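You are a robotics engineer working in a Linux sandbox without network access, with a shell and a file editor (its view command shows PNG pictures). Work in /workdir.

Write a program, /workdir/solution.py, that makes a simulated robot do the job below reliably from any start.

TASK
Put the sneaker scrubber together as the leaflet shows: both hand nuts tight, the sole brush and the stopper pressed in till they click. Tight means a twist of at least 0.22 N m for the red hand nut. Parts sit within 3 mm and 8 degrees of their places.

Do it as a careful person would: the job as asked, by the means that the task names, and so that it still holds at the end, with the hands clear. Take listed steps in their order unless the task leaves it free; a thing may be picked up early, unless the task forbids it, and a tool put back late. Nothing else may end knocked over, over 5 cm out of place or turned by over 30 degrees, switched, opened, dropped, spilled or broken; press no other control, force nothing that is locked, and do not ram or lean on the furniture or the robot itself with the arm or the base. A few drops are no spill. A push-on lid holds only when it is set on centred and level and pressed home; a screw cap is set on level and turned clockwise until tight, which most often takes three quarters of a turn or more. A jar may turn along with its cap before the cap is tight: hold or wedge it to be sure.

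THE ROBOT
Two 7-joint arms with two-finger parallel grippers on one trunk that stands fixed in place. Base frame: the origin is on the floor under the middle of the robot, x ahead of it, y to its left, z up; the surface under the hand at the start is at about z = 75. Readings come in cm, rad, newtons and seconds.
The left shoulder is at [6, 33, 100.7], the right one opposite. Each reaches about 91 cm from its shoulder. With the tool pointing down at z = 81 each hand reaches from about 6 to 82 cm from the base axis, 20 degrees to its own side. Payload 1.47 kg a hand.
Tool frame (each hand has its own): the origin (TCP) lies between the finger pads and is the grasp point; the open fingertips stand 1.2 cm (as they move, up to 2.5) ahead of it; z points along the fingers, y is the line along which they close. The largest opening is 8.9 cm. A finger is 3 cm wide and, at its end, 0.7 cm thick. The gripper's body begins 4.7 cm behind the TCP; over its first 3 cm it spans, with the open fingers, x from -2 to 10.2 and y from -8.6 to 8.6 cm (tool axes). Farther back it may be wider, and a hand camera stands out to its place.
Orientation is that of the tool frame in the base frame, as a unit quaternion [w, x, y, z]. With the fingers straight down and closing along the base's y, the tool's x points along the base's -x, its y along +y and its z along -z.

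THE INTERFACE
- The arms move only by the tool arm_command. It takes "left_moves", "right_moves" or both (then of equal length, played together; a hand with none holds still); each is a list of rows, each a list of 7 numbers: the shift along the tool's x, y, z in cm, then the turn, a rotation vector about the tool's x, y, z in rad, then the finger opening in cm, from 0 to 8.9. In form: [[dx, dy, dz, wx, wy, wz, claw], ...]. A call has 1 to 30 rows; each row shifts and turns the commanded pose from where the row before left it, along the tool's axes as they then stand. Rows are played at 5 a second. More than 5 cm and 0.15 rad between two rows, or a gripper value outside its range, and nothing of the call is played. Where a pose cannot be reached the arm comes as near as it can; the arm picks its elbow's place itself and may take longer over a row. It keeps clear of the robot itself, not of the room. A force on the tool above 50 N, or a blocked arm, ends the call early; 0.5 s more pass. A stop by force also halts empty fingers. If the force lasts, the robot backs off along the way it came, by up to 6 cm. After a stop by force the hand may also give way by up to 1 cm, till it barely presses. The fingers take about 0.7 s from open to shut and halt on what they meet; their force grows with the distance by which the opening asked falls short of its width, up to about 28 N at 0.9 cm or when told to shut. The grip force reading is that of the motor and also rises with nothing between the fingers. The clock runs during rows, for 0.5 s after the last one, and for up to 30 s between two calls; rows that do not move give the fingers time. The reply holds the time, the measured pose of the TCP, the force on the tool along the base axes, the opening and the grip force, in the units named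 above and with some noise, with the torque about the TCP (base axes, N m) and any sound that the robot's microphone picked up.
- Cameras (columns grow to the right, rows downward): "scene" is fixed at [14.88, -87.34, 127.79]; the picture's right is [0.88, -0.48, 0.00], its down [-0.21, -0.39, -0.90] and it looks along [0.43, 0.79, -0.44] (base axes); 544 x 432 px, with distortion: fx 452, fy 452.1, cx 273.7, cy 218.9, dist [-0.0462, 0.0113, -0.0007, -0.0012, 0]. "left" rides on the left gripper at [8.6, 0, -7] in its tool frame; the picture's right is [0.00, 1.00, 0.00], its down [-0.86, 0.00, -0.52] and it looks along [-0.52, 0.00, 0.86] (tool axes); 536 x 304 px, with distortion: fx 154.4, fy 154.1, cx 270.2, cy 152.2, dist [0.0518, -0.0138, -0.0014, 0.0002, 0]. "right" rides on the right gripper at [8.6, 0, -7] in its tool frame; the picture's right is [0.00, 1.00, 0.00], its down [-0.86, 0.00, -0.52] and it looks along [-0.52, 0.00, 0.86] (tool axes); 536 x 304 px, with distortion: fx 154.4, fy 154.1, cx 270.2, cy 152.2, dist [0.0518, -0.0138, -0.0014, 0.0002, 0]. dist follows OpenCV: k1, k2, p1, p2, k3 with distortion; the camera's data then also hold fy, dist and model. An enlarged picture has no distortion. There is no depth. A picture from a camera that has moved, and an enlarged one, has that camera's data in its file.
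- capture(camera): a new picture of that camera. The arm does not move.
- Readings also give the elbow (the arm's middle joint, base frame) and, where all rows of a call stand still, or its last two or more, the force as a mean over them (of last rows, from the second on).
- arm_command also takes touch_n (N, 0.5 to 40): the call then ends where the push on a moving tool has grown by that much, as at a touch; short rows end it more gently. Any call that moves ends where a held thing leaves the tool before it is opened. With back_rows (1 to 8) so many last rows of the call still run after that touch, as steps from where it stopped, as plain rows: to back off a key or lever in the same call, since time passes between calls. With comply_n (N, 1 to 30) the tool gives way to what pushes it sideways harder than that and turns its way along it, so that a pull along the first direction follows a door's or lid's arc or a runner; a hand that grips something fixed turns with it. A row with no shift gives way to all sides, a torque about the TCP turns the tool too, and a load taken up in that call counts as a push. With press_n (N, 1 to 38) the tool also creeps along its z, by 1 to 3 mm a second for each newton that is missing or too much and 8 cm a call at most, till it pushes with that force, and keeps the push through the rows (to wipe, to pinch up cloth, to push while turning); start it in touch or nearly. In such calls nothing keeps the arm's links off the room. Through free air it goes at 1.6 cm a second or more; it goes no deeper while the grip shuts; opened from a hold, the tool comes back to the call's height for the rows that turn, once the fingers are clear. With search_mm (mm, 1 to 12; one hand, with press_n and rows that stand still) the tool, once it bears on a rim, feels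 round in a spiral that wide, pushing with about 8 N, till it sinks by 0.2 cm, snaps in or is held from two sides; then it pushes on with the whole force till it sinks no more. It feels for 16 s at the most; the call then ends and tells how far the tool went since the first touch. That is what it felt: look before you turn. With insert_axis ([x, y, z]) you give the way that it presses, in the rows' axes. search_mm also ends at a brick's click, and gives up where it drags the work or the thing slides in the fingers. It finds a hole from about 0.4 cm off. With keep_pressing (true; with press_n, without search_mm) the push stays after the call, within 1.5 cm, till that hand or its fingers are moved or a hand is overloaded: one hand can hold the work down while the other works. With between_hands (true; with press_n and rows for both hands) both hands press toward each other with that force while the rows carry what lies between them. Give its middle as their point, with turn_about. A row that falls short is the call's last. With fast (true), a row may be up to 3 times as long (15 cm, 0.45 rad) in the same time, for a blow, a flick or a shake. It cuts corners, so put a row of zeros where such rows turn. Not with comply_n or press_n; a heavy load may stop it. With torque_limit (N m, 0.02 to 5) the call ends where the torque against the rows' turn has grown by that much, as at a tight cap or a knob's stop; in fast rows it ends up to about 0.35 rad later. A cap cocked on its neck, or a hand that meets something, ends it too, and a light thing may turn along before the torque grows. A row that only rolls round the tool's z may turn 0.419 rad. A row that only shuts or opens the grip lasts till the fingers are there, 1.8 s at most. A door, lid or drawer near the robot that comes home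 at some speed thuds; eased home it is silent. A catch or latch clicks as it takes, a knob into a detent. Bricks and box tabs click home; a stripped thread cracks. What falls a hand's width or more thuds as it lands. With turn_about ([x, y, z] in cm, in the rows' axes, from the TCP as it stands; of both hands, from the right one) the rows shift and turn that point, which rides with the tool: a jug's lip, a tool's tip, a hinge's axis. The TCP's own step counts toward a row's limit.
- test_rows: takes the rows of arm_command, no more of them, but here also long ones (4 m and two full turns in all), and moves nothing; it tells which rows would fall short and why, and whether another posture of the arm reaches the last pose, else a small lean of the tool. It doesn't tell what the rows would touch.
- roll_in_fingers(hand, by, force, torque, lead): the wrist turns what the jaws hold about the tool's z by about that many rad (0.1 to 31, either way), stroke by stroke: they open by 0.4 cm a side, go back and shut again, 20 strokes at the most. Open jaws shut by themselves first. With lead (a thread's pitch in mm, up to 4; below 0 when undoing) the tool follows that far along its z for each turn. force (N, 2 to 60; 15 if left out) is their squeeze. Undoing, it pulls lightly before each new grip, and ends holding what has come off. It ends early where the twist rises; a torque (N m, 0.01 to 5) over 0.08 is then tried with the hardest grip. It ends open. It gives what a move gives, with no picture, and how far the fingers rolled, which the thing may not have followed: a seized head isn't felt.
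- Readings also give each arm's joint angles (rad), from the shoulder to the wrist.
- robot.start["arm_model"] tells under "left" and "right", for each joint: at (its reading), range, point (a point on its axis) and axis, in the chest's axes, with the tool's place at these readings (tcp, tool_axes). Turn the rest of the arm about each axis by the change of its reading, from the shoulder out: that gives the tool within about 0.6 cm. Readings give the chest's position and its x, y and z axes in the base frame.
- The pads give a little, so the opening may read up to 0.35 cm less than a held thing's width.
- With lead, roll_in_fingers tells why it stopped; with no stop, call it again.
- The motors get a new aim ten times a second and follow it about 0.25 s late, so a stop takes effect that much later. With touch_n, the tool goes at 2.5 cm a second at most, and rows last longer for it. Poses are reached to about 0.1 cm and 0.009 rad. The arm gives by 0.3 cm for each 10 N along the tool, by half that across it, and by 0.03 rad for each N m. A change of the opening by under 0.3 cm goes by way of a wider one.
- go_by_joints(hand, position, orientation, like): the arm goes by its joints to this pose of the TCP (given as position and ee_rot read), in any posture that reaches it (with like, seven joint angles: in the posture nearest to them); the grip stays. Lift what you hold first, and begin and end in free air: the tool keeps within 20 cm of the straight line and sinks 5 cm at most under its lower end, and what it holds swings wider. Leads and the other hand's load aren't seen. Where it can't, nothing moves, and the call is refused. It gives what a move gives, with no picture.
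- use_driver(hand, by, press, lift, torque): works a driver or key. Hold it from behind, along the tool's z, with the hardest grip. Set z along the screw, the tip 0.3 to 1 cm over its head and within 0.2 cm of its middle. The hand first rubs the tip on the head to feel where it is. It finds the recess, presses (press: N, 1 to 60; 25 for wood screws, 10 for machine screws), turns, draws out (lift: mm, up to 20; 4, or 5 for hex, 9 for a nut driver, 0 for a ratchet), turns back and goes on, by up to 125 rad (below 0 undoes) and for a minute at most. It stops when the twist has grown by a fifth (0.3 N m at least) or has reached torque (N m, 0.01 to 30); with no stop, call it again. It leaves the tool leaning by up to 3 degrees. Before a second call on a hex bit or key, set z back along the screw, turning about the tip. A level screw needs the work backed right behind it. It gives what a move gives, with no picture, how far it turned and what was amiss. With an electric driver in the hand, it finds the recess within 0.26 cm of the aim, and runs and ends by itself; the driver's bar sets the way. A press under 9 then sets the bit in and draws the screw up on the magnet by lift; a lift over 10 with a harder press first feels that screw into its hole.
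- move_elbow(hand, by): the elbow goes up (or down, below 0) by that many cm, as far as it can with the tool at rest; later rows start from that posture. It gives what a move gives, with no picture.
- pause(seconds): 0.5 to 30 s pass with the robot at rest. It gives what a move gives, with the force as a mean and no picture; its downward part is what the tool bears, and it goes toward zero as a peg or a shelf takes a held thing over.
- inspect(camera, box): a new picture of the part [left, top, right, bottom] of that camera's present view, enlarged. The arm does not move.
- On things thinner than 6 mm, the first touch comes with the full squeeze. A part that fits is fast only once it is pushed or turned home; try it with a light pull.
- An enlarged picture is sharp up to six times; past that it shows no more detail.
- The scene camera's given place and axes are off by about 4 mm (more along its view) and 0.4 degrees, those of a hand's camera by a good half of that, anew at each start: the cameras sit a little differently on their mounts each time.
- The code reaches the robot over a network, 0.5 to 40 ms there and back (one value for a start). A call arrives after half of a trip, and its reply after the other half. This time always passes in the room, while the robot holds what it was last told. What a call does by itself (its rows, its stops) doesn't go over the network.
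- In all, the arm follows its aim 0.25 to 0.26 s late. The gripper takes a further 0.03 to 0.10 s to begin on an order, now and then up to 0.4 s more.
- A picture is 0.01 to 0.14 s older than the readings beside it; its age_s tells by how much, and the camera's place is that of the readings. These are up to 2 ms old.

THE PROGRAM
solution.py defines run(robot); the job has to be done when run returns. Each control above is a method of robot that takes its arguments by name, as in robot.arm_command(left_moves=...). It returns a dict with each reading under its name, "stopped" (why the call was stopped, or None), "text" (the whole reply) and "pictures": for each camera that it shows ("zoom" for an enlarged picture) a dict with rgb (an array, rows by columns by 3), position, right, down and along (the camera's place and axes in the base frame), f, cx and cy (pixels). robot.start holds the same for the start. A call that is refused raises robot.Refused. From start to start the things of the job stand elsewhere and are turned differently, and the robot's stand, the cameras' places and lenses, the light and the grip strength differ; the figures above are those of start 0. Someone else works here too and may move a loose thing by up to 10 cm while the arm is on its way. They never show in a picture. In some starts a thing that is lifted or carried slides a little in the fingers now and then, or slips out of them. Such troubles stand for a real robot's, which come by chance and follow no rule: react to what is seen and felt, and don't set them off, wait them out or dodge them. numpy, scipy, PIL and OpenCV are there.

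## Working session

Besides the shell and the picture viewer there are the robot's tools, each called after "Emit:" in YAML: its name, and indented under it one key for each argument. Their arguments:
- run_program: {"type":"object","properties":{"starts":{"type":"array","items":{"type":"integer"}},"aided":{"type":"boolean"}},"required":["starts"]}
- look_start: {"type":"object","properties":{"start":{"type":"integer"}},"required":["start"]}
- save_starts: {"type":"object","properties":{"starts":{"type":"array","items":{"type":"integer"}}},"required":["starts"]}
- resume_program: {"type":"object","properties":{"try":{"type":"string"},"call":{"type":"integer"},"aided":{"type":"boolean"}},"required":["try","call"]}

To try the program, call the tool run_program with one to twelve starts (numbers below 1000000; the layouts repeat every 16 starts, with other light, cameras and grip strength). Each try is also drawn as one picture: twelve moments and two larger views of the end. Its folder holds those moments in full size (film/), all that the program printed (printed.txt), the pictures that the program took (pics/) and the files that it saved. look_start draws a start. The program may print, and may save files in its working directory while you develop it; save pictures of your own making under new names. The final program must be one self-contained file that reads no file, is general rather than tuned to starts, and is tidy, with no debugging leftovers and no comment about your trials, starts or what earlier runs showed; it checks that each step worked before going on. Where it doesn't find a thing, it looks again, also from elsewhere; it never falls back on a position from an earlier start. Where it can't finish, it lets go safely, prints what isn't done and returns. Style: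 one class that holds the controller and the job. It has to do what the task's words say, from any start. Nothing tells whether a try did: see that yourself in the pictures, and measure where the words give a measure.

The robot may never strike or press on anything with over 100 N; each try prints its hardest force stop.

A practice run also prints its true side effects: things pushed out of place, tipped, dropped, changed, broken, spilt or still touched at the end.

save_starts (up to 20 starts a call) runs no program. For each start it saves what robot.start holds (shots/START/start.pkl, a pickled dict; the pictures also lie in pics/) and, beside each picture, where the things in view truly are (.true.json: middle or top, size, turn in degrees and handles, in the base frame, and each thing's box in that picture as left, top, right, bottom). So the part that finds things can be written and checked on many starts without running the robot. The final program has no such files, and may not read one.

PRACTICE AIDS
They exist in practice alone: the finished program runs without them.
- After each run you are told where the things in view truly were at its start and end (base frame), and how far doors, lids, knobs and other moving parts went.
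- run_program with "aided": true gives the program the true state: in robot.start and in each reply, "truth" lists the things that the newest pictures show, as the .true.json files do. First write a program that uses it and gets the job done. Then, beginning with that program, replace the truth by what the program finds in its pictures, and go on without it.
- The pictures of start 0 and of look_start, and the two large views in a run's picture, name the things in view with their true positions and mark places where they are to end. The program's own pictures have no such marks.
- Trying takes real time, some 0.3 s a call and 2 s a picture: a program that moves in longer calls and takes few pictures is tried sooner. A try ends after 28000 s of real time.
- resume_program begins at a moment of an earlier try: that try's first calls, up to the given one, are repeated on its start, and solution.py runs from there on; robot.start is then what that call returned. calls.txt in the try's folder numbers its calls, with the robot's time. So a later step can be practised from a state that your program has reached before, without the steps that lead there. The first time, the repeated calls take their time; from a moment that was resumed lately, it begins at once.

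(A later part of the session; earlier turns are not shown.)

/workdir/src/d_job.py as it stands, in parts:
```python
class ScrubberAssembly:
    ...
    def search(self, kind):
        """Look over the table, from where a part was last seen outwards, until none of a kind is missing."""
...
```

Emit:
run_program:
  starts: [19,28,30,22]
  aided: true

```text
start 19: the program ran to its end; ended at 1035 s after 590 calls; force stops 0; side effects: none; picture: runs/017_start19/film.png
truly, at the start (base frame, cm): scrubber base middle [64.4, -3.0, 85.0], turned -94.0 degrees; orange splash ring middle [49.6, 7.5, 75.5], turned -84.0 degrees; orange splash ring middle [76.2, 17.4, 75.5], turned 132.0 degrees; black brush middle [62.6, 20.8, 76.6], turned 6.0 degrees; black brush middle [56.2, -45.0, 76.6], turned 90.0 degrees; yellow brush middle [46.8, -30.8, 76.6], turned -66.0 degrees; yellow brush middle [53.0, 33.4, 76.6], turned -130.0 degrees; blue spacer middle [64.6, 32.0, 75.9], turned -173.0 degrees; blue spacer middle [65.5, -42.7, 75.9], turned 36.0 degrees; white brush middle [49.7, 16.3, 76.6], turned -84.0 degrees; white brush middle [66.4, -27.0, 76.6], turned -123.0 degrees; steel clamp ring middle [52.8, -1.1, 75.4], turned 159.0 degrees; steel clamp ring middle [84.2, 24.8, 75.4], turned 149.0 degrees; red hand nut middle [42.0, 17.7, 76.2], turned -169.0 degrees; red hand nut middle [79.6, -44.9, 76.2], turned -31.0 degrees; green sole brush middle [49.1, -15.9, 76.5], turned -17.0 degrees
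truly, at the end (base frame, cm): scrubber base middle [64.4, -3.0, 85.0], turned -94.0 degrees; orange splash ring middle [63.7, -12.2, 80.9], turned -94.0 degrees; orange splash ring middle [65.0, 6.2, 80.9], turned 85.0 degrees; black brush middle [65.0, 6.1, 83.0], turned -36.0 degrees; black brush middle [63.7, -12.2, 83.0], turned 144.0 degrees; yellow brush middle [63.7, -12.2, 86.2], turned -36.0 degrees; yellow brush middle [65.0, 6.2, 86.2], turned -154.0 degrees; blue spacer middle [65.0, 6.1, 88.6], turned 144.0 degrees; blue spacer middle [63.7, -12.2, 88.7], turned 84.0 degrees; white brush middle [65.0, 6.2, 91.1], turned -98.0 degrees; white brush middle [63.7, -12.2, 91.1], turned -94.0 degrees; steel clamp ring middle [63.8, -12.2, 93.1], turned 144.0 degrees; steel clamp ring middle [65.1, 6.1, 93.1], turned 144.0 degrees; red hand nut middle [65.0, 6.2, 94.7], turned 90.0 degrees; red hand nut middle [63.7, -12.2, 94.7], turned -91.0 degrees; green sole brush middle [65.7, -3.1, 81.5], turned -94.0 degrees
black brush: stopped in row 7 (right hand): the held thing left the tool; the commanded pose is now the measured one
The scrubber is assembled.

start 28: the program ran to its end; ended at 1063 s after 584 calls; force stops 0; side effects: none; picture: runs/017_start28/film.png
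truly, at the start (base frame, cm): scrubber base middle [49.6, -6.6, 85.0], turned 96.0 degrees; orange splash ring middle [36.5, -4.3, 75.5], turned -180.0 degrees; orange splash ring middle [55.6, 16.6, 75.5], turned -108.0 degrees; black brush middle [65.1, 32.3, 76.6], turned 44.0 degrees; black brush middle [38.3, -41.4, 76.6], turned 105.0 degrees; yellow brush middle [51.9, -41.8, 76.6], turned 142.0 degrees; yellow brush middle [49.7, 35.4, 76.6], turned -49.0 degrees; blue spacer middle [38.0, 10.6, 75.9], turned 8.0 degrees; blue spacer middle [62.2, -13.4, 75.9], turned 95.0 degrees; white brush middle [28.6, 22.5, 76.6], turned -91.0 degrees; white brush middle [49.4, -30.8, 76.6], turned -89.0 degrees; steel clamp ring middle [63.7, -36.9, 75.4], turned 73.0 degrees; steel clamp ring middle [40.4, 20.7, 75.4], turned -93.0 degrees; red hand nut middle [36.2, -11.5, 76.2], turned 94.0 degrees; red hand nut middle [61.5, 3.0, 76.2], turned -42.0 degrees; green sole brush middle [32.6, 3.2, 76.5], turned -71.0 degrees
truly, at the end (base frame, cm): scrubber base middle [49.5, -6.7, 85.0], turned 96.0 degrees; orange splash ring middle [50.5, -15.8, 80.9], turned 156.0 degrees; orange splash ring middle [48.6, 2.5, 80.9], turned -145.0 degrees; black brush middle [48.6, 2.5, 83.0], turned -25.0 degrees; black brush middle [50.5, -15.8, 83.0], turned 153.0 degrees; yellow brush middle [50.5, -15.8, 86.2], turned 155.0 degrees; yellow brush middle [48.6, 2.5, 86.2], turned -86.0 degrees; blue spacer middle [48.6, 2.5, 88.6], turned -26.0 degrees; blue spacer middle [50.5, -15.8, 88.6], turned 94.0 degrees; white brush middle [48.6, 2.5, 91.1], turned -147.0 degrees; white brush middle [50.5, -15.8, 91.1], turned -86.0 degrees; steel clamp ring middle [50.6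, -15.7, 93.1], turned 93.0 degrees; steel clamp ring middle [48.7, 2.5, 93.1], turned -148.0 degrees; red hand nut middle [50.5, -15.8, 94.7], turned -13.0 degrees; red hand nut middle [48.6, 2.5, 94.7], turned -151.0 degrees; green sole brush middle [48.2, -6.8, 81.5], turned -84.0 degrees
orange ring: the grip missed
The scrubber is assembled.

start 30: the program ran to its end; ended at 1032 s after 585 calls; force stops 0; side effects: none; picture: runs/017_start30/film.png
truly, at the start (base frame, cm): scrubber base middle [66.6, -7.5, 85.0], turned -90.0 degrees; orange splash ring middle [43.1, -15.7, 75.5], turned 62.0 degrees; orange splash ring middle [63.3, 20.6, 75.5], turned -153.0 degrees; black brush middle [52.2, 16.7, 76.6], turned -82.0 degrees; black brush middle [52.6, -19.5, 76.6], turned 90.0 degrees; yellow brush middle [55.0, -38.9, 76.6], turned -32.0 degrees; yellow brush middle [56.7, 33.1, 76.6], turned -139.0 degrees; blue spacer middle [80.8, 17.3, 75.9], turned 21.0 degrees; blue spacer middle [45.0, -39.1, 75.9], turned -31.0 degrees; white brush middle [51.1, 5.0, 76.6], turned 51.0 degrees; white brush middle [70.7, -46.1, 76.6], turned -38.0 degrees; steel clamp ring middle [71.4, -30.4, 75.4], turned 166.0 degrees; steel clamp ring middle [71.6, 18.2, 75.4], turned -40.0 degrees; red hand nut middle [42.0, 4.3, 76.2], turned -28.0 degrees; red hand nut middle [77.8, -16.0, 76.2], turned 126.0 degrees; green sole brush middle [51.8, -8.4, 76.5], turned -96.0 degrees
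truly, at the end (base frame, cm): scrubber base middle [66.6, -7.5, 85.0], turned -90.0 degrees; orange splash ring middle [66.6, -16.7, 80.9], turned 29.0 degrees; orange splash ring middle [66.6, 1.6, 80.9], turned -151.0 degrees; black brush middle [66.6, 1.7, 83.0], turned -92.0 degrees; black brush middle [66.6, -16.8, 83.0], turned 88.0 degrees; yellow brush middle [66.6, -16.7, 86.2], turned -31.0 degrees; yellow brush middle [66.6, 1.7, 86.1], turned -151.0 degrees; blue spacer middle [66.6, 1.6, 88.6], turned -31.0 degrees; blue spacer middle [66.6, -16.7, 88.7], turned 29.0 degrees; white brush middle [66.6, 1.7, 91.1], turned 29.0 degrees; white brush middle [66.6, -16.7, 91.1], turned -30.0 degrees; steel clamp ring middle [66.7, -16.7, 93.1], turned -151.0 degrees; steel clamp ring middle [66.6, 1.7, 93.1], turned -31.0 degrees; red hand nut middle [66.6, 1.7, 94.7], turned -150.0 degrees; red hand nut middle [66.6, -16.7, 94.7], turned 34.0 degrees; green sole brush middle [68.0, -7.5, 81.5], turned -90.0 degrees
yellow brush: the grip missed
The scrubber is assembled.

start 22: the program ran to its end; ended at 1016 s after 561 calls; force stops 0; side effects: none; picture: runs/017_start22/film.png
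truly, at the start (base frame, cm): scrubber base middle [51.1, -5.8, 85.0], turned -89.0 degrees; orange splash ring middle [27.3, -19.3, 75.5], turned 168.0 degrees; orange splash ring middle [57.8, 32.1, 75.5], turned 110.0 degrees; black brush middle [48.6, 16.8, 76.6], turned -65.0 degrees; black brush middle [56.9, -43.3, 76.6], turned -46.0 degrees; yellow brush middle [33.8, -30.4, 76.6], turned -97.0 degrees; yellow brush middle [36.2, 29.4, 76.6], turned -152.0 degrees; blue spacer middle [37.1, -18.5, 75.9], turned -96.0 degrees; blue spacer middle [56.2, -25.5, 75.9], turned 42.0 degrees; white brush middle [37.1, 17.8, 76.6], turned -82.0 degrees; white brush middle [45.2, -30.4, 76.6], turned -99.0 degrees; steel clamp ring middle [33.9, 6.1, 75.4], turned -161.0 degrees; steel clamp ring middle [58.5, 15.8, 75.4], turned -116.0 degrees; red hand nut middle [64.8, 23.5, 76.2], turned -146.0 degrees; red hand nut middle [41.3, -43.4, 76.2], turned 75.0 degrees; green sole brush middle [35.8, -11.0, 76.5], turned 102.0 degrees
truly, at the end (base frame, cm): scrubber base middle [51.1, -5.8, 85.0], turned -89.0 degrees; orange splash ring middle [51.2, -15.0, 80.9], turned -149.0 degrees; orange splash ring middle [51.0, 3.4, 80.9], turned 90.0 degrees; black brush middle [50.9, 3.3, 83.0], turned -91.0 degrees; black brush middle [51.2, -15.1, 83.0], turned -31.0 degrees; yellow brush middle [51.2, -15.1, 86.1], turned -90.0 degrees; yellow brush middle [51.0, 3.3, 86.2], turned 149.0 degrees; blue spacer middle [51.0, 3.4, 88.6], turned -32.0 degrees; blue spacer middle [51.2, -15.0, 88.6], turned 89.0 degrees; white brush middle [50.9, 3.4, 91.1], turned -88.0 degrees; white brush middle [51.2, -15.0, 91.1], turned -91.0 degrees; steel clamp ring middle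 [51.3, -15.1, 93.1], turned 149.0 degrees; steel clamp ring middle [50.9, 3.4, 93.1], turned -151.0 degrees; red hand nut middle [50.9, 3.4, 94.7], turned 84.0 degrees; red hand nut middle [51.2, -15.0, 94.7], turned -11.0 degrees; green sole brush middle [52.5, -5.8, 81.5], turned -89.0 degrees
The scrubber is assembled.
```

```bash
cd /workdir; cat > dev/tw.py <<'E'
import sys,re
for d in sys.argv[1:]:
    o=''
    for l in open(d+'/log.txt'):
        m=re.search(r'twist (\S+) w (\S+)',l)
        if m: o+=' '+m.group(1)[-3:].strip('.') if float(m.group(1))>=0 else ' -'+m.group(1)[-2:]
        if 'torque grew' in l: stop=1
        m=re.search(r'sweep (\S+)',l)
        if m and locals().get('stop'): o+=f' |{m.group(1)}:';stop=0
        if 'DONE hand nut' in l: print(d[5:],o);o=''
E
python3 -m dev.tw runs/017*; grep -E "SETBACK|DETOUR|REFUSED" runs/017*/log.txt | cut -c1-200; cat moved.txt; python3 -m dev.stats runs/017* | cut -c1-150
```

```text
017_start19  |6.00: 23 17 20 22 12 16 17 17 14 29 28 27 25 35 23 30 24 19 21 13 07 37 35
017_start19  |6.00: 18 23 18 22 19 20 24 29 19 18 19 18 26 29 27 30 39 49
017_start22  |6.00: 08 17 15 25 21 24 08 22 14 09 19 -01 10 37 33 36 21 10 35 24 25 28 29 21 40 29 43 42
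017_start22  |6.00: 05 26 02 09 18 02 15 14 24 13 28 29 28 23 33 10 22 24 27 40 42
017_start28  |6.00: 13 13 14 19 21 06 14 11 16 12 17 21 25 28 18 19 30 34 14 26 32 27 29 31 29 30 43 36
017_start28  |6.00: 12 19 14 25 19 23 20 30 23 23 32 14 20 37 23 29 29 30 36 33 30 28 23 13 09 15 16 -06 26 31 37 37
017_start30  |6.00: 13 06 18 18 24 21 22 22 21 12 26 15 28 17 30 10 38 40
017_start30  |6.00: 20 28 33 25 29 31 32 30 28 28 31 30 49 23 56 16 44 49
runs/017_start19/log.txt:  215.2 #135 !!! SETBACK in install stopped in row 7 (right hand): the held thing left the tool; the commanded pose is now the measured one [6.07, 0.0]
runs/017_start28/log.txt:  144.8 #88 !!! SETBACK in install the grip missed [0.0, 5.32]
runs/017_start30/log.txt:  282.1 #177 !!! SETBACK in install the grip missed [6.08, 0.0]
   detour 16 sole brush [ 58.2  -12.29] -> [ 51.79 -13.58] 23 [34]
16 hand nut [ 78.62 -19.  ] base [69.96 -5.74  4.62] leaf [83.    5.   -0.03] gap 1.6
   detour 16 sole brush [ 57.77 -17.81] -> [ 51.79 -13.58] 23 [23]
16 orange ring [79.81 12.2 ] base [69.96 -5.74  4.62] leaf [83.    5.   -0.03] gap 1.0
23 blue spacer [ 66.52 -13.59] base [48.51 -9.16  4.74] leaf [68.  -6.   0.1] gap 0.9
25 blue spacer [ 70.18 -15.54] base [61.02 -5.99  4.71] leaf [80.5  -6.   -0.08] gap 1.3
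27 blue spacer [81.92  0.26] base [65.99 -1.01  4.71] leaf [84.  -4.  -0.1] gap 1.1
27 hand nut [ 80.56 -11.84] base [65.99 -1.01  4.71] leaf [84.  -4.  -0.1] gap 0.9
27 hand nut [81.05 -6.77] base [65.99 -1.01  4.71] leaf [84.  -4.  -0.1] gap 0.9
27 blue spacer [80.51 -2.81] base [65.99 -1.01  4.71] leaf [84.  -4.  -0.1] gap 2.2
   detour 28 blue spacer [ 58.88 -10.35] -> [33.1  -2.98] 58 []
   detour 30 sole brush [47.63 -1.66] -> [42.63 -5.75] 22 [29]
30 hand nut [79.9  -9.83] base [66.58 -7.54  4.71] leaf [83.   -9.   -0.05] gap 1.4
   detour 30 hand nut [ 75.74 -20.41] -> [46.99 -2.03] 68 []
18 blue spacer [ 74.88 -21.11] base [66.3  -7.23  4.66] leaf [77.5  -6.    0.03] gap 1.3
10 800
('hand', 'black brush') 8 med 0.45 low [(0.43, '01728:174'), (0.44, '01722:137'), (0.44, '01730:137')] off [0.05 0.06 0.06]
('hand', 'blue spacer') 8 med 0.51 low [(0.43, '01728:262'), (0.49, '01730:241'), (0.49, '01719:265')] off [0.04 0.07 0.09]
('hand', 'hand nut') 8 med 0.85 low [(0.44, '01722:467'), (0.76, '01728:372'), (0.79, '01728:482')] off [0.17 0.23 0.27]
('hand', 'orange ring') 8 med 0.56 low [(0.53, '01722:93'), (0.53, '01728:130'), (0.53, '01730:93')] off [0.08 0.08 0.12]
('hand', 'sole brush') 4 med 0.82 low [(0.61, '01730:74'), (0.77, '01728:73'), (0.87, '01722:74')] off [0.11 0.23 0.32]
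('hand', 'steel ring') 8 med 0.40 low [(0.32, '01719:352'), (0.36, '01719:331'), (0.38, '01730:351')] off [0.06 0.07 0.08]
('hand', 'stopper') 4 med 0.46 low [(0.35, '01722:55'), (0.45, '01728:54'), (0.47, '01730:55')] off [0.03 0.07 0.09]
('hand', 'white brush') 8 med 0.39 low [(0.32, '01722:291'), (0.33, '01719:309'), (0.34, '01719:287')] off [0.08 0.1  0.12]
('hand', 'yellow brush') 8 med 0.49 low [(0.45, '01728:218'), (0.45, '01722:203'), (0.49, '01719:221')] off [0.05 0.07 0.08]
('seat', 'black brush') 8 med 0.42 low [(0.38, '01719:184'), (0.38, '01728:159'), (0.39, '01730:166')] off [0.08 0.09 0.11]
('seat', 'blue spacer') 8 med 0.47 low [(0.42, '01728:269'), (0.45, '01730:248'), (0.47, '01722:232')] off [0.05 0.06 0.07]
('seat', 'hand nut') 8 med 0.94 low [(0.92, '01722:363'), (0.92, '01728:378'), (0.93, '01722:477')] off [0.12 0.12 0.13]
('seat', 'orange ring') 8 med 0.44 low [(0.34, '01719:101'), (0.39, '01728:137'), (0.43, '01719:123')] off [0.06 0.11 0.13]
('seat', 'steel ring') 8 med 0.43 low [(0.36, '01719:359'), (0.41, '01728:357'), (0.43, '01719:337')] off [0.07 0.07 0.08]
('seat', 'white brush') 8 med 0.58 low [(0.56, '01722:276'), (0.56, '01722:298'), (0.56, '01728:291')] off [0.08 0.1  0.11]
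('seat', 'yellow brush') 8 med 0.48 low [(0.46, '01722:188'), (0.47, '01728:203'), (0.47, '01728:225')] off [0.06 0.07 0.08]
('table', 'black brush') 18 med 0.54 low [(0.45, '01728:146'), (0.47, '01730:131'), (0.47, '01722:153')] off [0.12 0.16 0.17]
('table', 'blue spacer') 16 med 0.62 low [(0.52, '01728:234'), (0.53, '01728:256'), (0.55, '01719:259')] off [0.13 0.14 0.19]
('table', 'hand nut') 16 med 0.93 low [(0.89, '01722:347'), (0.9, '01728:363'), (0.91, '01722:350')] off [0.15 0.16 0.22]
('table', 'orange ring') 18 med 0.67 low [(0.58, '01722:109'), (0.61, '01719:110'), (0.62, '01730:87')] off [0.13 0.13 0.16]
('table', 'sole brush') 8 med 0.94 low [(0.89, '01719:69'), (0.92, '01719:66'), (0.94, '01722:68')] off [0.18 0.2  0.21]
('table', 'steel ring') 16 med 0.56 low [(0.48, '01722:307'), (0.48, '01719:346'), (0.51, '01719:325')] off [0.12 0.15 0.17]
('table', 'stopper') 8 med 0.56 low [(0.5, '01719:49'), (0.56, '01730:49'), (0.56, '01728:48')] off [0.08 0.09 0.2 ]
('table', 'white brush') 16 med 0.65 low [(0.58, '01719:303'), (0.58, '01728:278'), (0.6, '01722:285')] off [0.11 0.13 0.17]
('table', 'yellow brush') 18 med 0.63 low [(0.57, '01728:190'), (0.58, '01722:197'), (0.59, '01719:215')] off [0.11 0.13 0.13]
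stopper [80.04 80.05 80.09 80.09 80.09]
sole brush [80.   80.   80.01 80.02 80.03]
orange ring [82.42 82.43 82.47 82.54 82.55]
black brush [81.37 81.37 81.41 81.48 81.54]
yellow brush [84.56 84.57 84.59 84.62 84.63]
blue spacer [87.77 87.78 87.8  87.82 87.83]
white brush [89.56 89.58 89.6  89.64 89.69]
steel ring [92.77 92.78 92.81 92.82 92.82]
hand nut [94.23 94.27 94.31 94.32 94.33]
```

```bash
cd /workdir; ls; wc -l src/*; cat src/a_head.py src/b_vision.py
```

```text
__pycache__
build.sh
dev
lay.py
lst.py
m1.png
m2.png
mont.py
moved.txt
pics
runs
shots
solution.py
src
src_014
start0
t.py
  107 src/a_head.py
  259 src/b_vision.py
   82 src/c_arm.py
  610 src/d_job.py
 1058 total
"""Put the sneaker scrubber together in the leaflet's order.

Lengths are in cm, angles in rad, and places in the robot's base frame. A hand's
stance is (x, y, z, heading, tilt) of its TCP: the fingers lean out of the vertical
by the tilt, towards the heading, and always close along a level line. At a tilt of
45 degrees a part is pinched with the pads' lower corners, so that the hand's camera
looks straight down its bore and a spindle can pass in front of the gripper's body.
"""
from collections import namedtuple
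from itertools import product
from types import SimpleNamespace

import cv2
import numpy as np
from scipy.ndimage import gaussian_filter1d, map_coordinates
from scipy.optimize import least_squares
from scipy.spatial.transform import Rotation

HANDS = {"left": 1, "right": -1}
UP = np.array([0.0, 0.0, 1.0])
TURN = 2 * np.pi
WIDEST = 8.9
BARRED = 1e3  # the cost of a way that cannot be taken

# The scrubber's base in its own frame: x runs through both spindles.
TABLE, PLATE, HEX_TOP, SPINDLE_TOP = 75.0, 80.0, 92.5, 95.0
BODY_HALF, PLATE_HALF = (14.5, 6.5), (14.1, 6.1)
FRAME_Y, FRAME_HALF, FRAME_WALL, FRAME_TOP = 1.4, (2.05, 4.05), 0.3, 80.6
SOCKET_Y, SPINDLE_X, BORE = -4.7, 9.2, 0.67
SOLE_LENGTH, PITCH, TIGHT = 8.0, 0.125, 0.22
LEAFLET_HALF, LEAFLET_TOP, LEAFLET_LEAN = 21.0, 104.0, 0.3
CLUTTER_TOP = TABLE + 12

# width: across the grip; floor: lowest height of the pads on the part; seat: height of
# its underside when home; fold: how often it fits in one turn (0: at any angle);
# tilts: those of the hand, in degrees, that leave room for the spindle, best first.
Kind = namedtuple("Kind", "name paint radius height width floor seat fold tilts")
STOPPER = Kind("stopper", "grey", 1.05, 2.3, 1.5, 1.2, 80.2, 0, (45, 30, 15, 0))
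SOLE = Kind("sole brush", "green", 4.3, 3.0, 4.0, 0.8, 80.0, 2, (15, 0, 30))
ORANGE = Kind("orange ring", "orange", 2.4, 1.0, 4.8, 0.12, 80.4, 6, (45,))
BLACK = Kind("black brush", "grey", 4.2, 3.2, 3.4, 2.15, 81.4, 6, (45,))
YELLOW = Kind("yellow brush", "yellow", 3.9, 3.2, 3.4, 2.15, 84.6, 6, (45,))
BLUE = Kind("blue spacer", "blue", 1.4, 1.8, 2.8, 0.25, 87.8, 6, (45, 35, 28, 22, 18, 15))
WHITE = Kind("white brush", "grey", 3.6, 3.2, 3.4, 2.15, 89.6, 6, (45, 30, 22, 15))
STEEL = Kind("steel ring", "grey", 2.0, 0.8, 4.0, 0.12, 92.8, 6, (45, 30, 22, 15, 8))
NUT = Kind("hand nut", "red", 1.7, 2.4, 3.4, 0.5, 94.4, 0, (45, 30, 22, 18, 15, 12, 6, 0))
STACK = (ORANGE, BLACK, YELLOW, BLUE, WHITE, STEEL, NUT)
KINDS = (STOPPER, SOLE) + STACK
STEPS = [(STOPPER, (0, SOCKET_Y, 0)), (SOLE, (0, FRAME_Y, 0))]
STEPS += [(kind, (x, 0, 0)) for kind in STACK for x in (SPINDLE_X, -SPINDLE_X)]

# Hue, its spread, and the least saturation.
PAINTS = {"red": (-2, 10, 0.35), "orange": (19, 10, 0.3), "yellow": (45, 13, 0.3),
          "green": (132, 25, 0.2), "teal": (186, 20, 0.2), "blue": (224, 16, 0.25)}

# The hand's camera in the tool frame; the columns are its right, down and along.
CAMERA_AT = np.array([8.55, 0.0, -7.0])
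CAMERA_AXES = np.array([[0, 1, 0], [-0.8562, 0, -0.5166], [-0.5166, 0, 0.8562]]).T


# ---------------------------------------------------------------- geometry

def wrap(angle, period=TURN):
    return (angle + period / 2) % period - period / 2


def spin(angle):
    """Rotation matrix about the vertical."""
    return Rotation.from_rotvec(angle * UP).as_matrix()


def to_world(frame, points):
    """Points given in a frame (x, y, yaw) that stands on the floor."""
    return np.asarray(points, float) @ spin(frame[2]).T + [frame[0], frame[1], 0]


def to_frame(frame, points):
    return (np.asarray(points, float) - [frame[0], frame[1], 0]) @ spin(frame[2])


def attitude(heading, tilt):
    """The tool's axes, as columns, for one heading and tilt or arrays of them."""
    heading, tilt = np.broadcast_arrays(heading, tilt)
    ch, sh, ct, st = np.cos(heading), np.sin(heading), np.cos(tilt), np.sin(tilt)
    x, z = np.stack([ct * ch, ct * sh, st], -1), np.stack([st * ch, st * sh, -ct], -1)
    return np.stack([x, np.cross(z, x), z], -1)


def rectangle(half, centre_y, count):
    """Points on a level rectangle's sides, and their outward normals."""
    normals = np.repeat([[1.0, 0, 0], [-1, 0, 0], [0, -1, 0], [0, 1, 0]], count, 0)
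    along = np.tile(np.linspace(-0.85, 0.85, count), 4)[:, None]
    return (normals + along * np.cross(UP, normals)) * [*half, 0] + [0, centre_y, 0], normals


def base_edges(eye):
    """Edge points of the base as seen from eye, with normals from dark to bright."""
    plate, plate_out = rectangle(PLATE_HALF, 0, 24)
    outer, outer_out = rectangle(np.add(FRAME_HALF, FRAME_WALL), FRAME_Y, 10)
    inner, inner_out = rectangle(FRAME_HALF, FRAME_Y, 10)
    frame, normals = np.vstack([outer[:30], inner]), np.vstack([outer_out[:30], -inner_out])
    frame[:, 2] = np.where(((eye - frame) * normals).sum(1) > 0, PLATE, FRAME_TOP)
    rim = np.array([spin(a)[:, 0] for a in np.arange(16) * np.pi / 8])
    socket = BORE * rim + [0, SOCKET_Y, FRAME_TOP]
    return np.vstack([plate + PLATE * UP, frame, socket]), np.vstack([-plate_out, normals, rim])


# ---------------------------------------------------------------- pictures

def mounted(view, mount):
    """The view with its camera placed by the tool's pose and the mount's small error."""
    turn = Rotation.from_rotvec(mount[3:]).as_matrix()
    return dict(view, eye=view["tcp"] + view["tool"] @ (CAMERA_AT + mount[:3]),
                axes=view["tool"] @ turn @ CAMERA_AXES)


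def project(view, points):
    rays = (points - view["eye"]) @ view["axes"]
    return view["f"] * rays[..., :2] / rays[..., 2:] + [view["cx"], view["cy"]]


def make_grid(centre, half, scale):
    """A level raster with scale cells to the cm; rows run along x, columns along y."""
    cells = np.round(np.multiply(half, [scale, scale])).astype(int)
    return SimpleNamespace(origin=np.asarray(centre[:2]) - cells / scale,
                           shape=tuple(2 * cells + 1), scale=scale)


def grid_lines(grid):
    """The x of a grid's rows and the y of its columns."""
    return [start + np.arange(count) / grid.scale for start, count in zip(grid.origin, grid.shape)]


def flatten(view, image, grid, z):
    """An image of the view's size laid out on the grid at height z; NaN where unseen."""
    lens = np.array([[view["f"], 0, view["cx"]], [0, view["f"], view["cy"]], [0, 0, 1]])
    plane = np.column_stack([[0, 1 / grid.scale, 0], [1 / grid.scale, 0, 0],
                             np.append(grid.origin, z) - view["eye"]])
    return cv2.warpPerspective(np.float32(image), lens @ view["axes"].T @ plane, grid.shape[::-1],
                               flags=cv2.INTER_LINEAR | cv2.WARP_INVERSE_MAP,
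                               borderValue=(np.nan,) * 3)


def painted(rgb, paint):
    """Mask of one paint in an image whose colours are relative to the table's."""
    hue, saturation, value = cv2.split(cv2.cvtColor(np.nan_to_num(rgb), cv2.COLOR_RGB2HSV))
    if paint == "grey":
        return np.float32((saturation < 0.25) & (value > 0))
    middle, spread, least = PAINTS[paint]
    return np.float32((abs(wrap(hue - middle, 360)) < spread) & (saturation > least))


def edges(rgb):
    """Edge strength from 0 to about 1, as complex numbers of twice the normal's angle."""
    shade = cv2.GaussianBlur(np.log(rgb + 0.1), (0, 0), 0.8)
    along_x, along_y = np.gradient(shade, axis=(0, 1))
    field = np.nan_to_num(((along_x + 1j * along_y) ** 2).mean(2))
    return field / (cv2.dilate(abs(field), np.ones((3, 3))) + 0.025 ** 2)


def correlate(field, kernel):
    """The field's mean under a kernel, at every cell; both may be complex."""
    kernel = kernel / abs(kernel).sum()
    total = cv2.filter2D(np.float32(field.real), -1, np.float32(kernel.real), borderType=cv2.BORDER_CONSTANT)
    if np.iscomplexobj(kernel):
        total += cv2.filter2D(np.float32(field.imag), -1, np.float32(kernel.imag), borderType=cv2.BORDER_CONSTANT)
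    return total


def offsets(reach, scale):
    """The cells of a kernel as complex numbers x + iy."""
    steps = np.arange(-int(reach * scale + 3), int(reach * scale + 3) + 1) / scale
    return steps[:, None] + 1j * steps


def annulus(inner, outer, scale):
    """Kernel for the edges that run round the centre between two radii."""
    cells = offsets(outer, scale)
    outside = (abs(cells) - np.clip(abs(cells), inner, outer)) * scale
    return np.exp(-2 * outside ** 2 + 2j * np.angle(cells))


def find_round(view, kind, grid, z):
    """Turned parts standing at height z, told by their paint, circles and smooth top face."""
    scale, face = grid.scale, kind.width / 2
    top = flatten(view, view["rgb"], grid, z + kind.height)
    field = edges(top)
    if kind is STOPPER:
        flange = edges(flatten(view, view["rgb"], grid, z + 0.9))
        second = correlate(flange, annulus(kind.radius, kind.radius, scale))
        plain = abs(annulus(0, 0.4, scale))
    else:
        second = correlate(field, annulus(BORE - 0.03, BORE + 0.03, scale))
        plain = abs(annulus(BORE + 0.35, face - 0.3, scale))
    cues = [correlate(field, annulus(face - 0.03, face, scale)), second, 1 - 2 * correlate(abs(field), plain)]
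    cover = correlate(painted(top, kind.paint), plain)
    score = np.cbrt(np.prod(np.clip(cues, 0, 1), 0)) * np.clip(2 * cover - 0.2, 0, 1)
    peaks = (score > 0.25) & (score == cv2.dilate(score, np.ones((int(3 * scale) | 1,) * 2)))
    cells = np.indices(grid.shape)
    found = []
    for peak in np.argwhere(peaks):
        distance = np.hypot(*(cells - peak[:, None, None])) / scale
        if kind in (BLACK, WHITE) and view["eye"][2] - z > 30:
            bristles, around = (np.nan_to_num(top[abs(distance - r) < 0.4, 1]) for r in (2.7, 5.4))
            if (np.percentile(bristles, 70) < 0.55 * np.percentile(around, 70)) != (kind is BLACK):
                continue
        weight = np.maximum(score - 0.8 * score[tuple(peak)], 0) * (distance < 3 / scale)
        middle = grid.origin + (cells * weight).sum((1, 2)) / weight.sum() / scale
        flats = (field[abs(distance - BORE) < 0.1] ** 3).sum()
        found.append(SimpleNamespace(kind=kind, at=np.append(middle, z), yaw=np.angle(flats) / 6,
                                     score=float(score[tuple(peak)])))
    return found


def find_solid(view, kind, grid, z):
    """The nut or the sole brush standing at height z, told by its painted cross-section."""
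    levels, size = ((0.9, 2.2), (3.15, 3.35)) if kind is NUT else ((0.1, 2.4), (SOLE.width, SOLE_LENGTH))
    mask = np.min([painted(flatten(view, view["rgb"], grid, z + h), kind.paint) for h in levels], 0)
    speck = np.ones((int(0.3 * grid.scale) | 1,) * 2)
    mask = cv2.morphologyEx(cv2.morphologyEx(np.uint8(mask), cv2.MORPH_CLOSE, speck), cv2.MORPH_OPEN, speck)
    found = []
    for outline in cv2.findContours(mask, cv2.RETR_EXTERNAL, cv2.CHAIN_APPROX_NONE)[0]:
        hull = np.float32(cv2.convexHull(outline)[:, 0, ::-1] / grid.scale)
        middle, sides, degrees = cv2.minAreaRect(hull)
        score = 1 - 2 * abs((np.sort(sides) + 1 / grid.scale) / size - 1).max()
        if score > 0.25:
            yaw = np.radians(degrees + 90 * (sides[0] > sides[1]))
            found.append(SimpleNamespace(kind=kind, at=np.append(grid.origin + middle, z), yaw=yaw, score=score))
    return found


def find_parts(view, kind, centre, half):
    """Parts of a kind within half of centre, their undersides at its height; best first."""
    scale = min(40.0, view["f"] / np.linalg.norm(view["eye"] - centre))
    grid = make_grid(centre, np.add(half, kind.radius + 1), scale)
    found = (find_solid if kind in (NUT, SOLE) else find_round)(view, kind, grid, centre[2])
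    return sorted((p for p in found if np.all(abs(p.at - centre)[:2] <= half)), key=lambda p: -p.score)


def mosaic(views, z, measure, pool=np.nanmean):
    """A measure of the pictures over the whole table at height z, and its coarse grid."""
    fine, coarse = (make_grid((60, 0), (42, 66), scale) for scale in (10, 2))
    layers = []
    for view in views:
        rgb = flatten(view, view["rgb"], fine, z)
        layer = np.pad(np.where(np.isnan(rgb[..., 0]), np.nan, measure(rgb)), 2, "edge")
        layers.append(layer.reshape(coarse.shape[0], 5, -1, 5).mean((1, 3)))
    layers = np.array(layers)
    layers[:, np.isnan(layers).all(0)] = 0
    return pool(layers, 0), coarse


def best_frame(grid, yaws, rate):
    """The frame (x, y, yaw) at which the map that rate gives for a yaw is highest."""
    best = (-np.inf, None)
    for yaw in yaws:
        _, score, _, cell = cv2.minMaxLoc(rate(yaw))
        if score > best[0]:
            best = score, np.append(grid.origin + np.divide(cell[::-1], grid.scale), yaw)
    return best


def find_base(views):
    """Score and rough frame of the base, from its edges and its teal rim."""
    field, grid = mosaic(views, PLATE, edges)
    teal, _ = mosaic(views, PLATE, lambda rgb: painted(rgb, "teal"), np.nanmax)
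    points, normals = base_edges(1000 * UP)
    cells = offsets(17, grid.scale)

    def rate(yaw):
        outline = np.zeros_like(cells)
        rows, columns, _ = np.round(points @ spin(yaw).T * grid.scale).astype(int).T + len(cells) // 2
        outline[rows, columns] = ((normals[:, 0] + 1j * normals[:, 1]) * np.exp(1j * yaw)) ** 2
        local = cells * np.exp(-1j * yaw)
        beyond = np.maximum(abs(local.real) - PLATE_HALF[0], abs(local.imag) - PLATE_HALF[1])
        return correlate(field, outline) + 0.2 * correlate(teal, 1.0 * (abs(beyond - 0.2) < 0.3))

    return best_frame(grid, np.radians(np.arange(0, 360, 2)), rate)


def find_leaflet(views, base):
    """Frame of the middle of the leaflet's foot: a straight edge with print behind it."""
    field, grid = mosaic(views, TABLE, edges)
    busy, _ = mosaic(views, TABLE, lambda rgb: abs(edges(rgb)) > 0.6)
    behind = grid_lines(grid)[0][:, None] > base[0] + 10
    cells = offsets(LEAFLET_HALF + 5, grid.scale)

    def rate(yaw):
        local = cells * np.exp(-1j * yaw)
        within = abs(local.imag) < LEAFLET_HALF
        sheet = within & (abs(local.real - 1.5) < 1.5)
        around = ~sheet & (abs(local.imag) < LEAFLET_HALF + 4) & (abs(local.real + 0.5) < 2.5)
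        foot = (within & (abs(local.real) < 0.4)) * np.exp(2j * yaw)
        return behind * (correlate(field, foot) + correlate(busy, 1.0 * sheet) - 2 * correlate(busy, 1.0 * around))

    return best_frame(grid, np.radians(np.arange(-30, 31, 1.5)), rate)[1]


def find_wall(views, berths):
    """The y of the table's left edge, along which a wall may stand."""
    field, grid = mosaic(views, TABLE, edges)
    _, y = grid_lines(grid)
    straight = -field.real.mean(0) * (y > max(berth[1] for berth in berths))
    return y[straight > 0.6 * straight.max()][0] if straight.max() > 0.12 else y[-1]


def find_clutter(views, berths, parts):
    """Level distance to whatever else stands beside the kit, as a map with its grid."""
    def foreign(rgb):
        _, saturation, value = cv2.split(cv2.cvtColor(np.nan_to_num(rgb, nan=1.0), cv2.COLOR_RGB2HSV))
        table = cv2.morphologyEx(value, cv2.MORPH_CLOSE, np.ones((101, 101)))
        return (value < 0.7 * np.minimum(table, 1.1)) | (saturation > 0.3)

    taken = 0
    for z in (TABLE, TABLE + 6):
        share, grid = mosaic(views, z, foreign, np.nanmin)
        taken = taken | np.uint8(share > 0.5)
    x, y = grid_lines(grid)
    sideways = [berth[1] for berth in berths]
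    taken[taken.mean(1) > 0.4] = 0  # the floor in front of the table
    taken[:, (taken.mean(0) > 0.4) | ((y > min(sideways)) & (y < max(sideways)))] = 0
    for part in parts:
        taken[np.hypot(x[:, None] - part.at[0], y - part.at[1]) < part.kind.radius + 2.5] = 0
    taken = cv2.morphologyEx(taken, cv2.MORPH_OPEN, cv2.getStructuringElement(cv2.MORPH_ELLIPSE, (5, 5)))
    return cv2.distanceTransform(1 - taken, cv2.DIST_L2, 5) / grid.scale, grid


def trace_base(view, base, reach):
    """Where the base's edges lie within reach pixels of where they are expected."""
    points, normals = base_edges(to_frame(base, view["eye"]))
    pixels = project(view, to_world(base, points))
    tangents = project(view, to_world(base, points + 0.01 * np.cross(normals, UP))) - pixels
    across = tangents[:, ::-1] * [1, -1] / np.linalg.norm(tangents, axis=1)[:, None]
    steps = np.arange(-reach - 2, reach + 2.01, 0.25)
    lines = np.float32(pixels[:, None] + steps[:, None] * across[:, None])
    red = cv2.remap(cv2.GaussianBlur(view["rgb"][..., 0], (0, 0), 0.7), lines, None,
                    cv2.INTER_LINEAR, borderValue=np.nan)
    slope = np.nan_to_num(4 * gaussian_filter1d(red, 2, axis=1, order=1)[:, 7:-7])
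    rows, best = np.arange(len(slope)), slope[:, 1:-1].argmax(1) + 1
    before, peak, after = (slope[rows, best + k] for k in (-1, 0, 1))
    shift = steps[best + 7] + 0.125 * np.clip((before - after) / (before - 2 * peak + after - 1e-9), -2, 2)
    seen = (peak > 0.02) & (peak >= np.maximum(before, after))
    return points[seen], (pixels + shift[:, None] * across)[seen], across[seen]


def fit_base(views, base, mounts, reaches, free_mounts):
    """Fit the base's frame, and if asked the cameras' mounts, to its edges in the views.

    Also gives the number of edge points per view that agree with the result.
    """
    def unpack(x):
        return dict(zip(HANDS, x[3:].reshape(2, 6))) if free_mounts else mounts

    def misses(x):
        return np.concatenate([
            ((project(mounted(view, unpack(x)[view["hand"]]), to_world(x, points)) - pixels) * across).sum(1)
            for view, (points, pixels, across) in zip(views, traces)])

    x = np.concatenate([base] + [mounts[hand] for hand in HANDS if free_mounts])
    guess, trust = x, np.array(([0.1, 0.1, 1] + 2 * [0.3, 0.3, 0.3, 9, 9, 9])[:len(x)])
    for reach in reaches:
        traces = [trace_base(mounted(view, unpack(x)[view["hand"]]), x, reach) for view in views]
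        x = least_squares(lambda x: np.append(misses(x), trust * (x - guess)), x, loss="cauchy", f_scale=reach / 5).x
    return x[:3], unpack(x), (abs(misses(x)) < 0.6).sum() / len(views)
```

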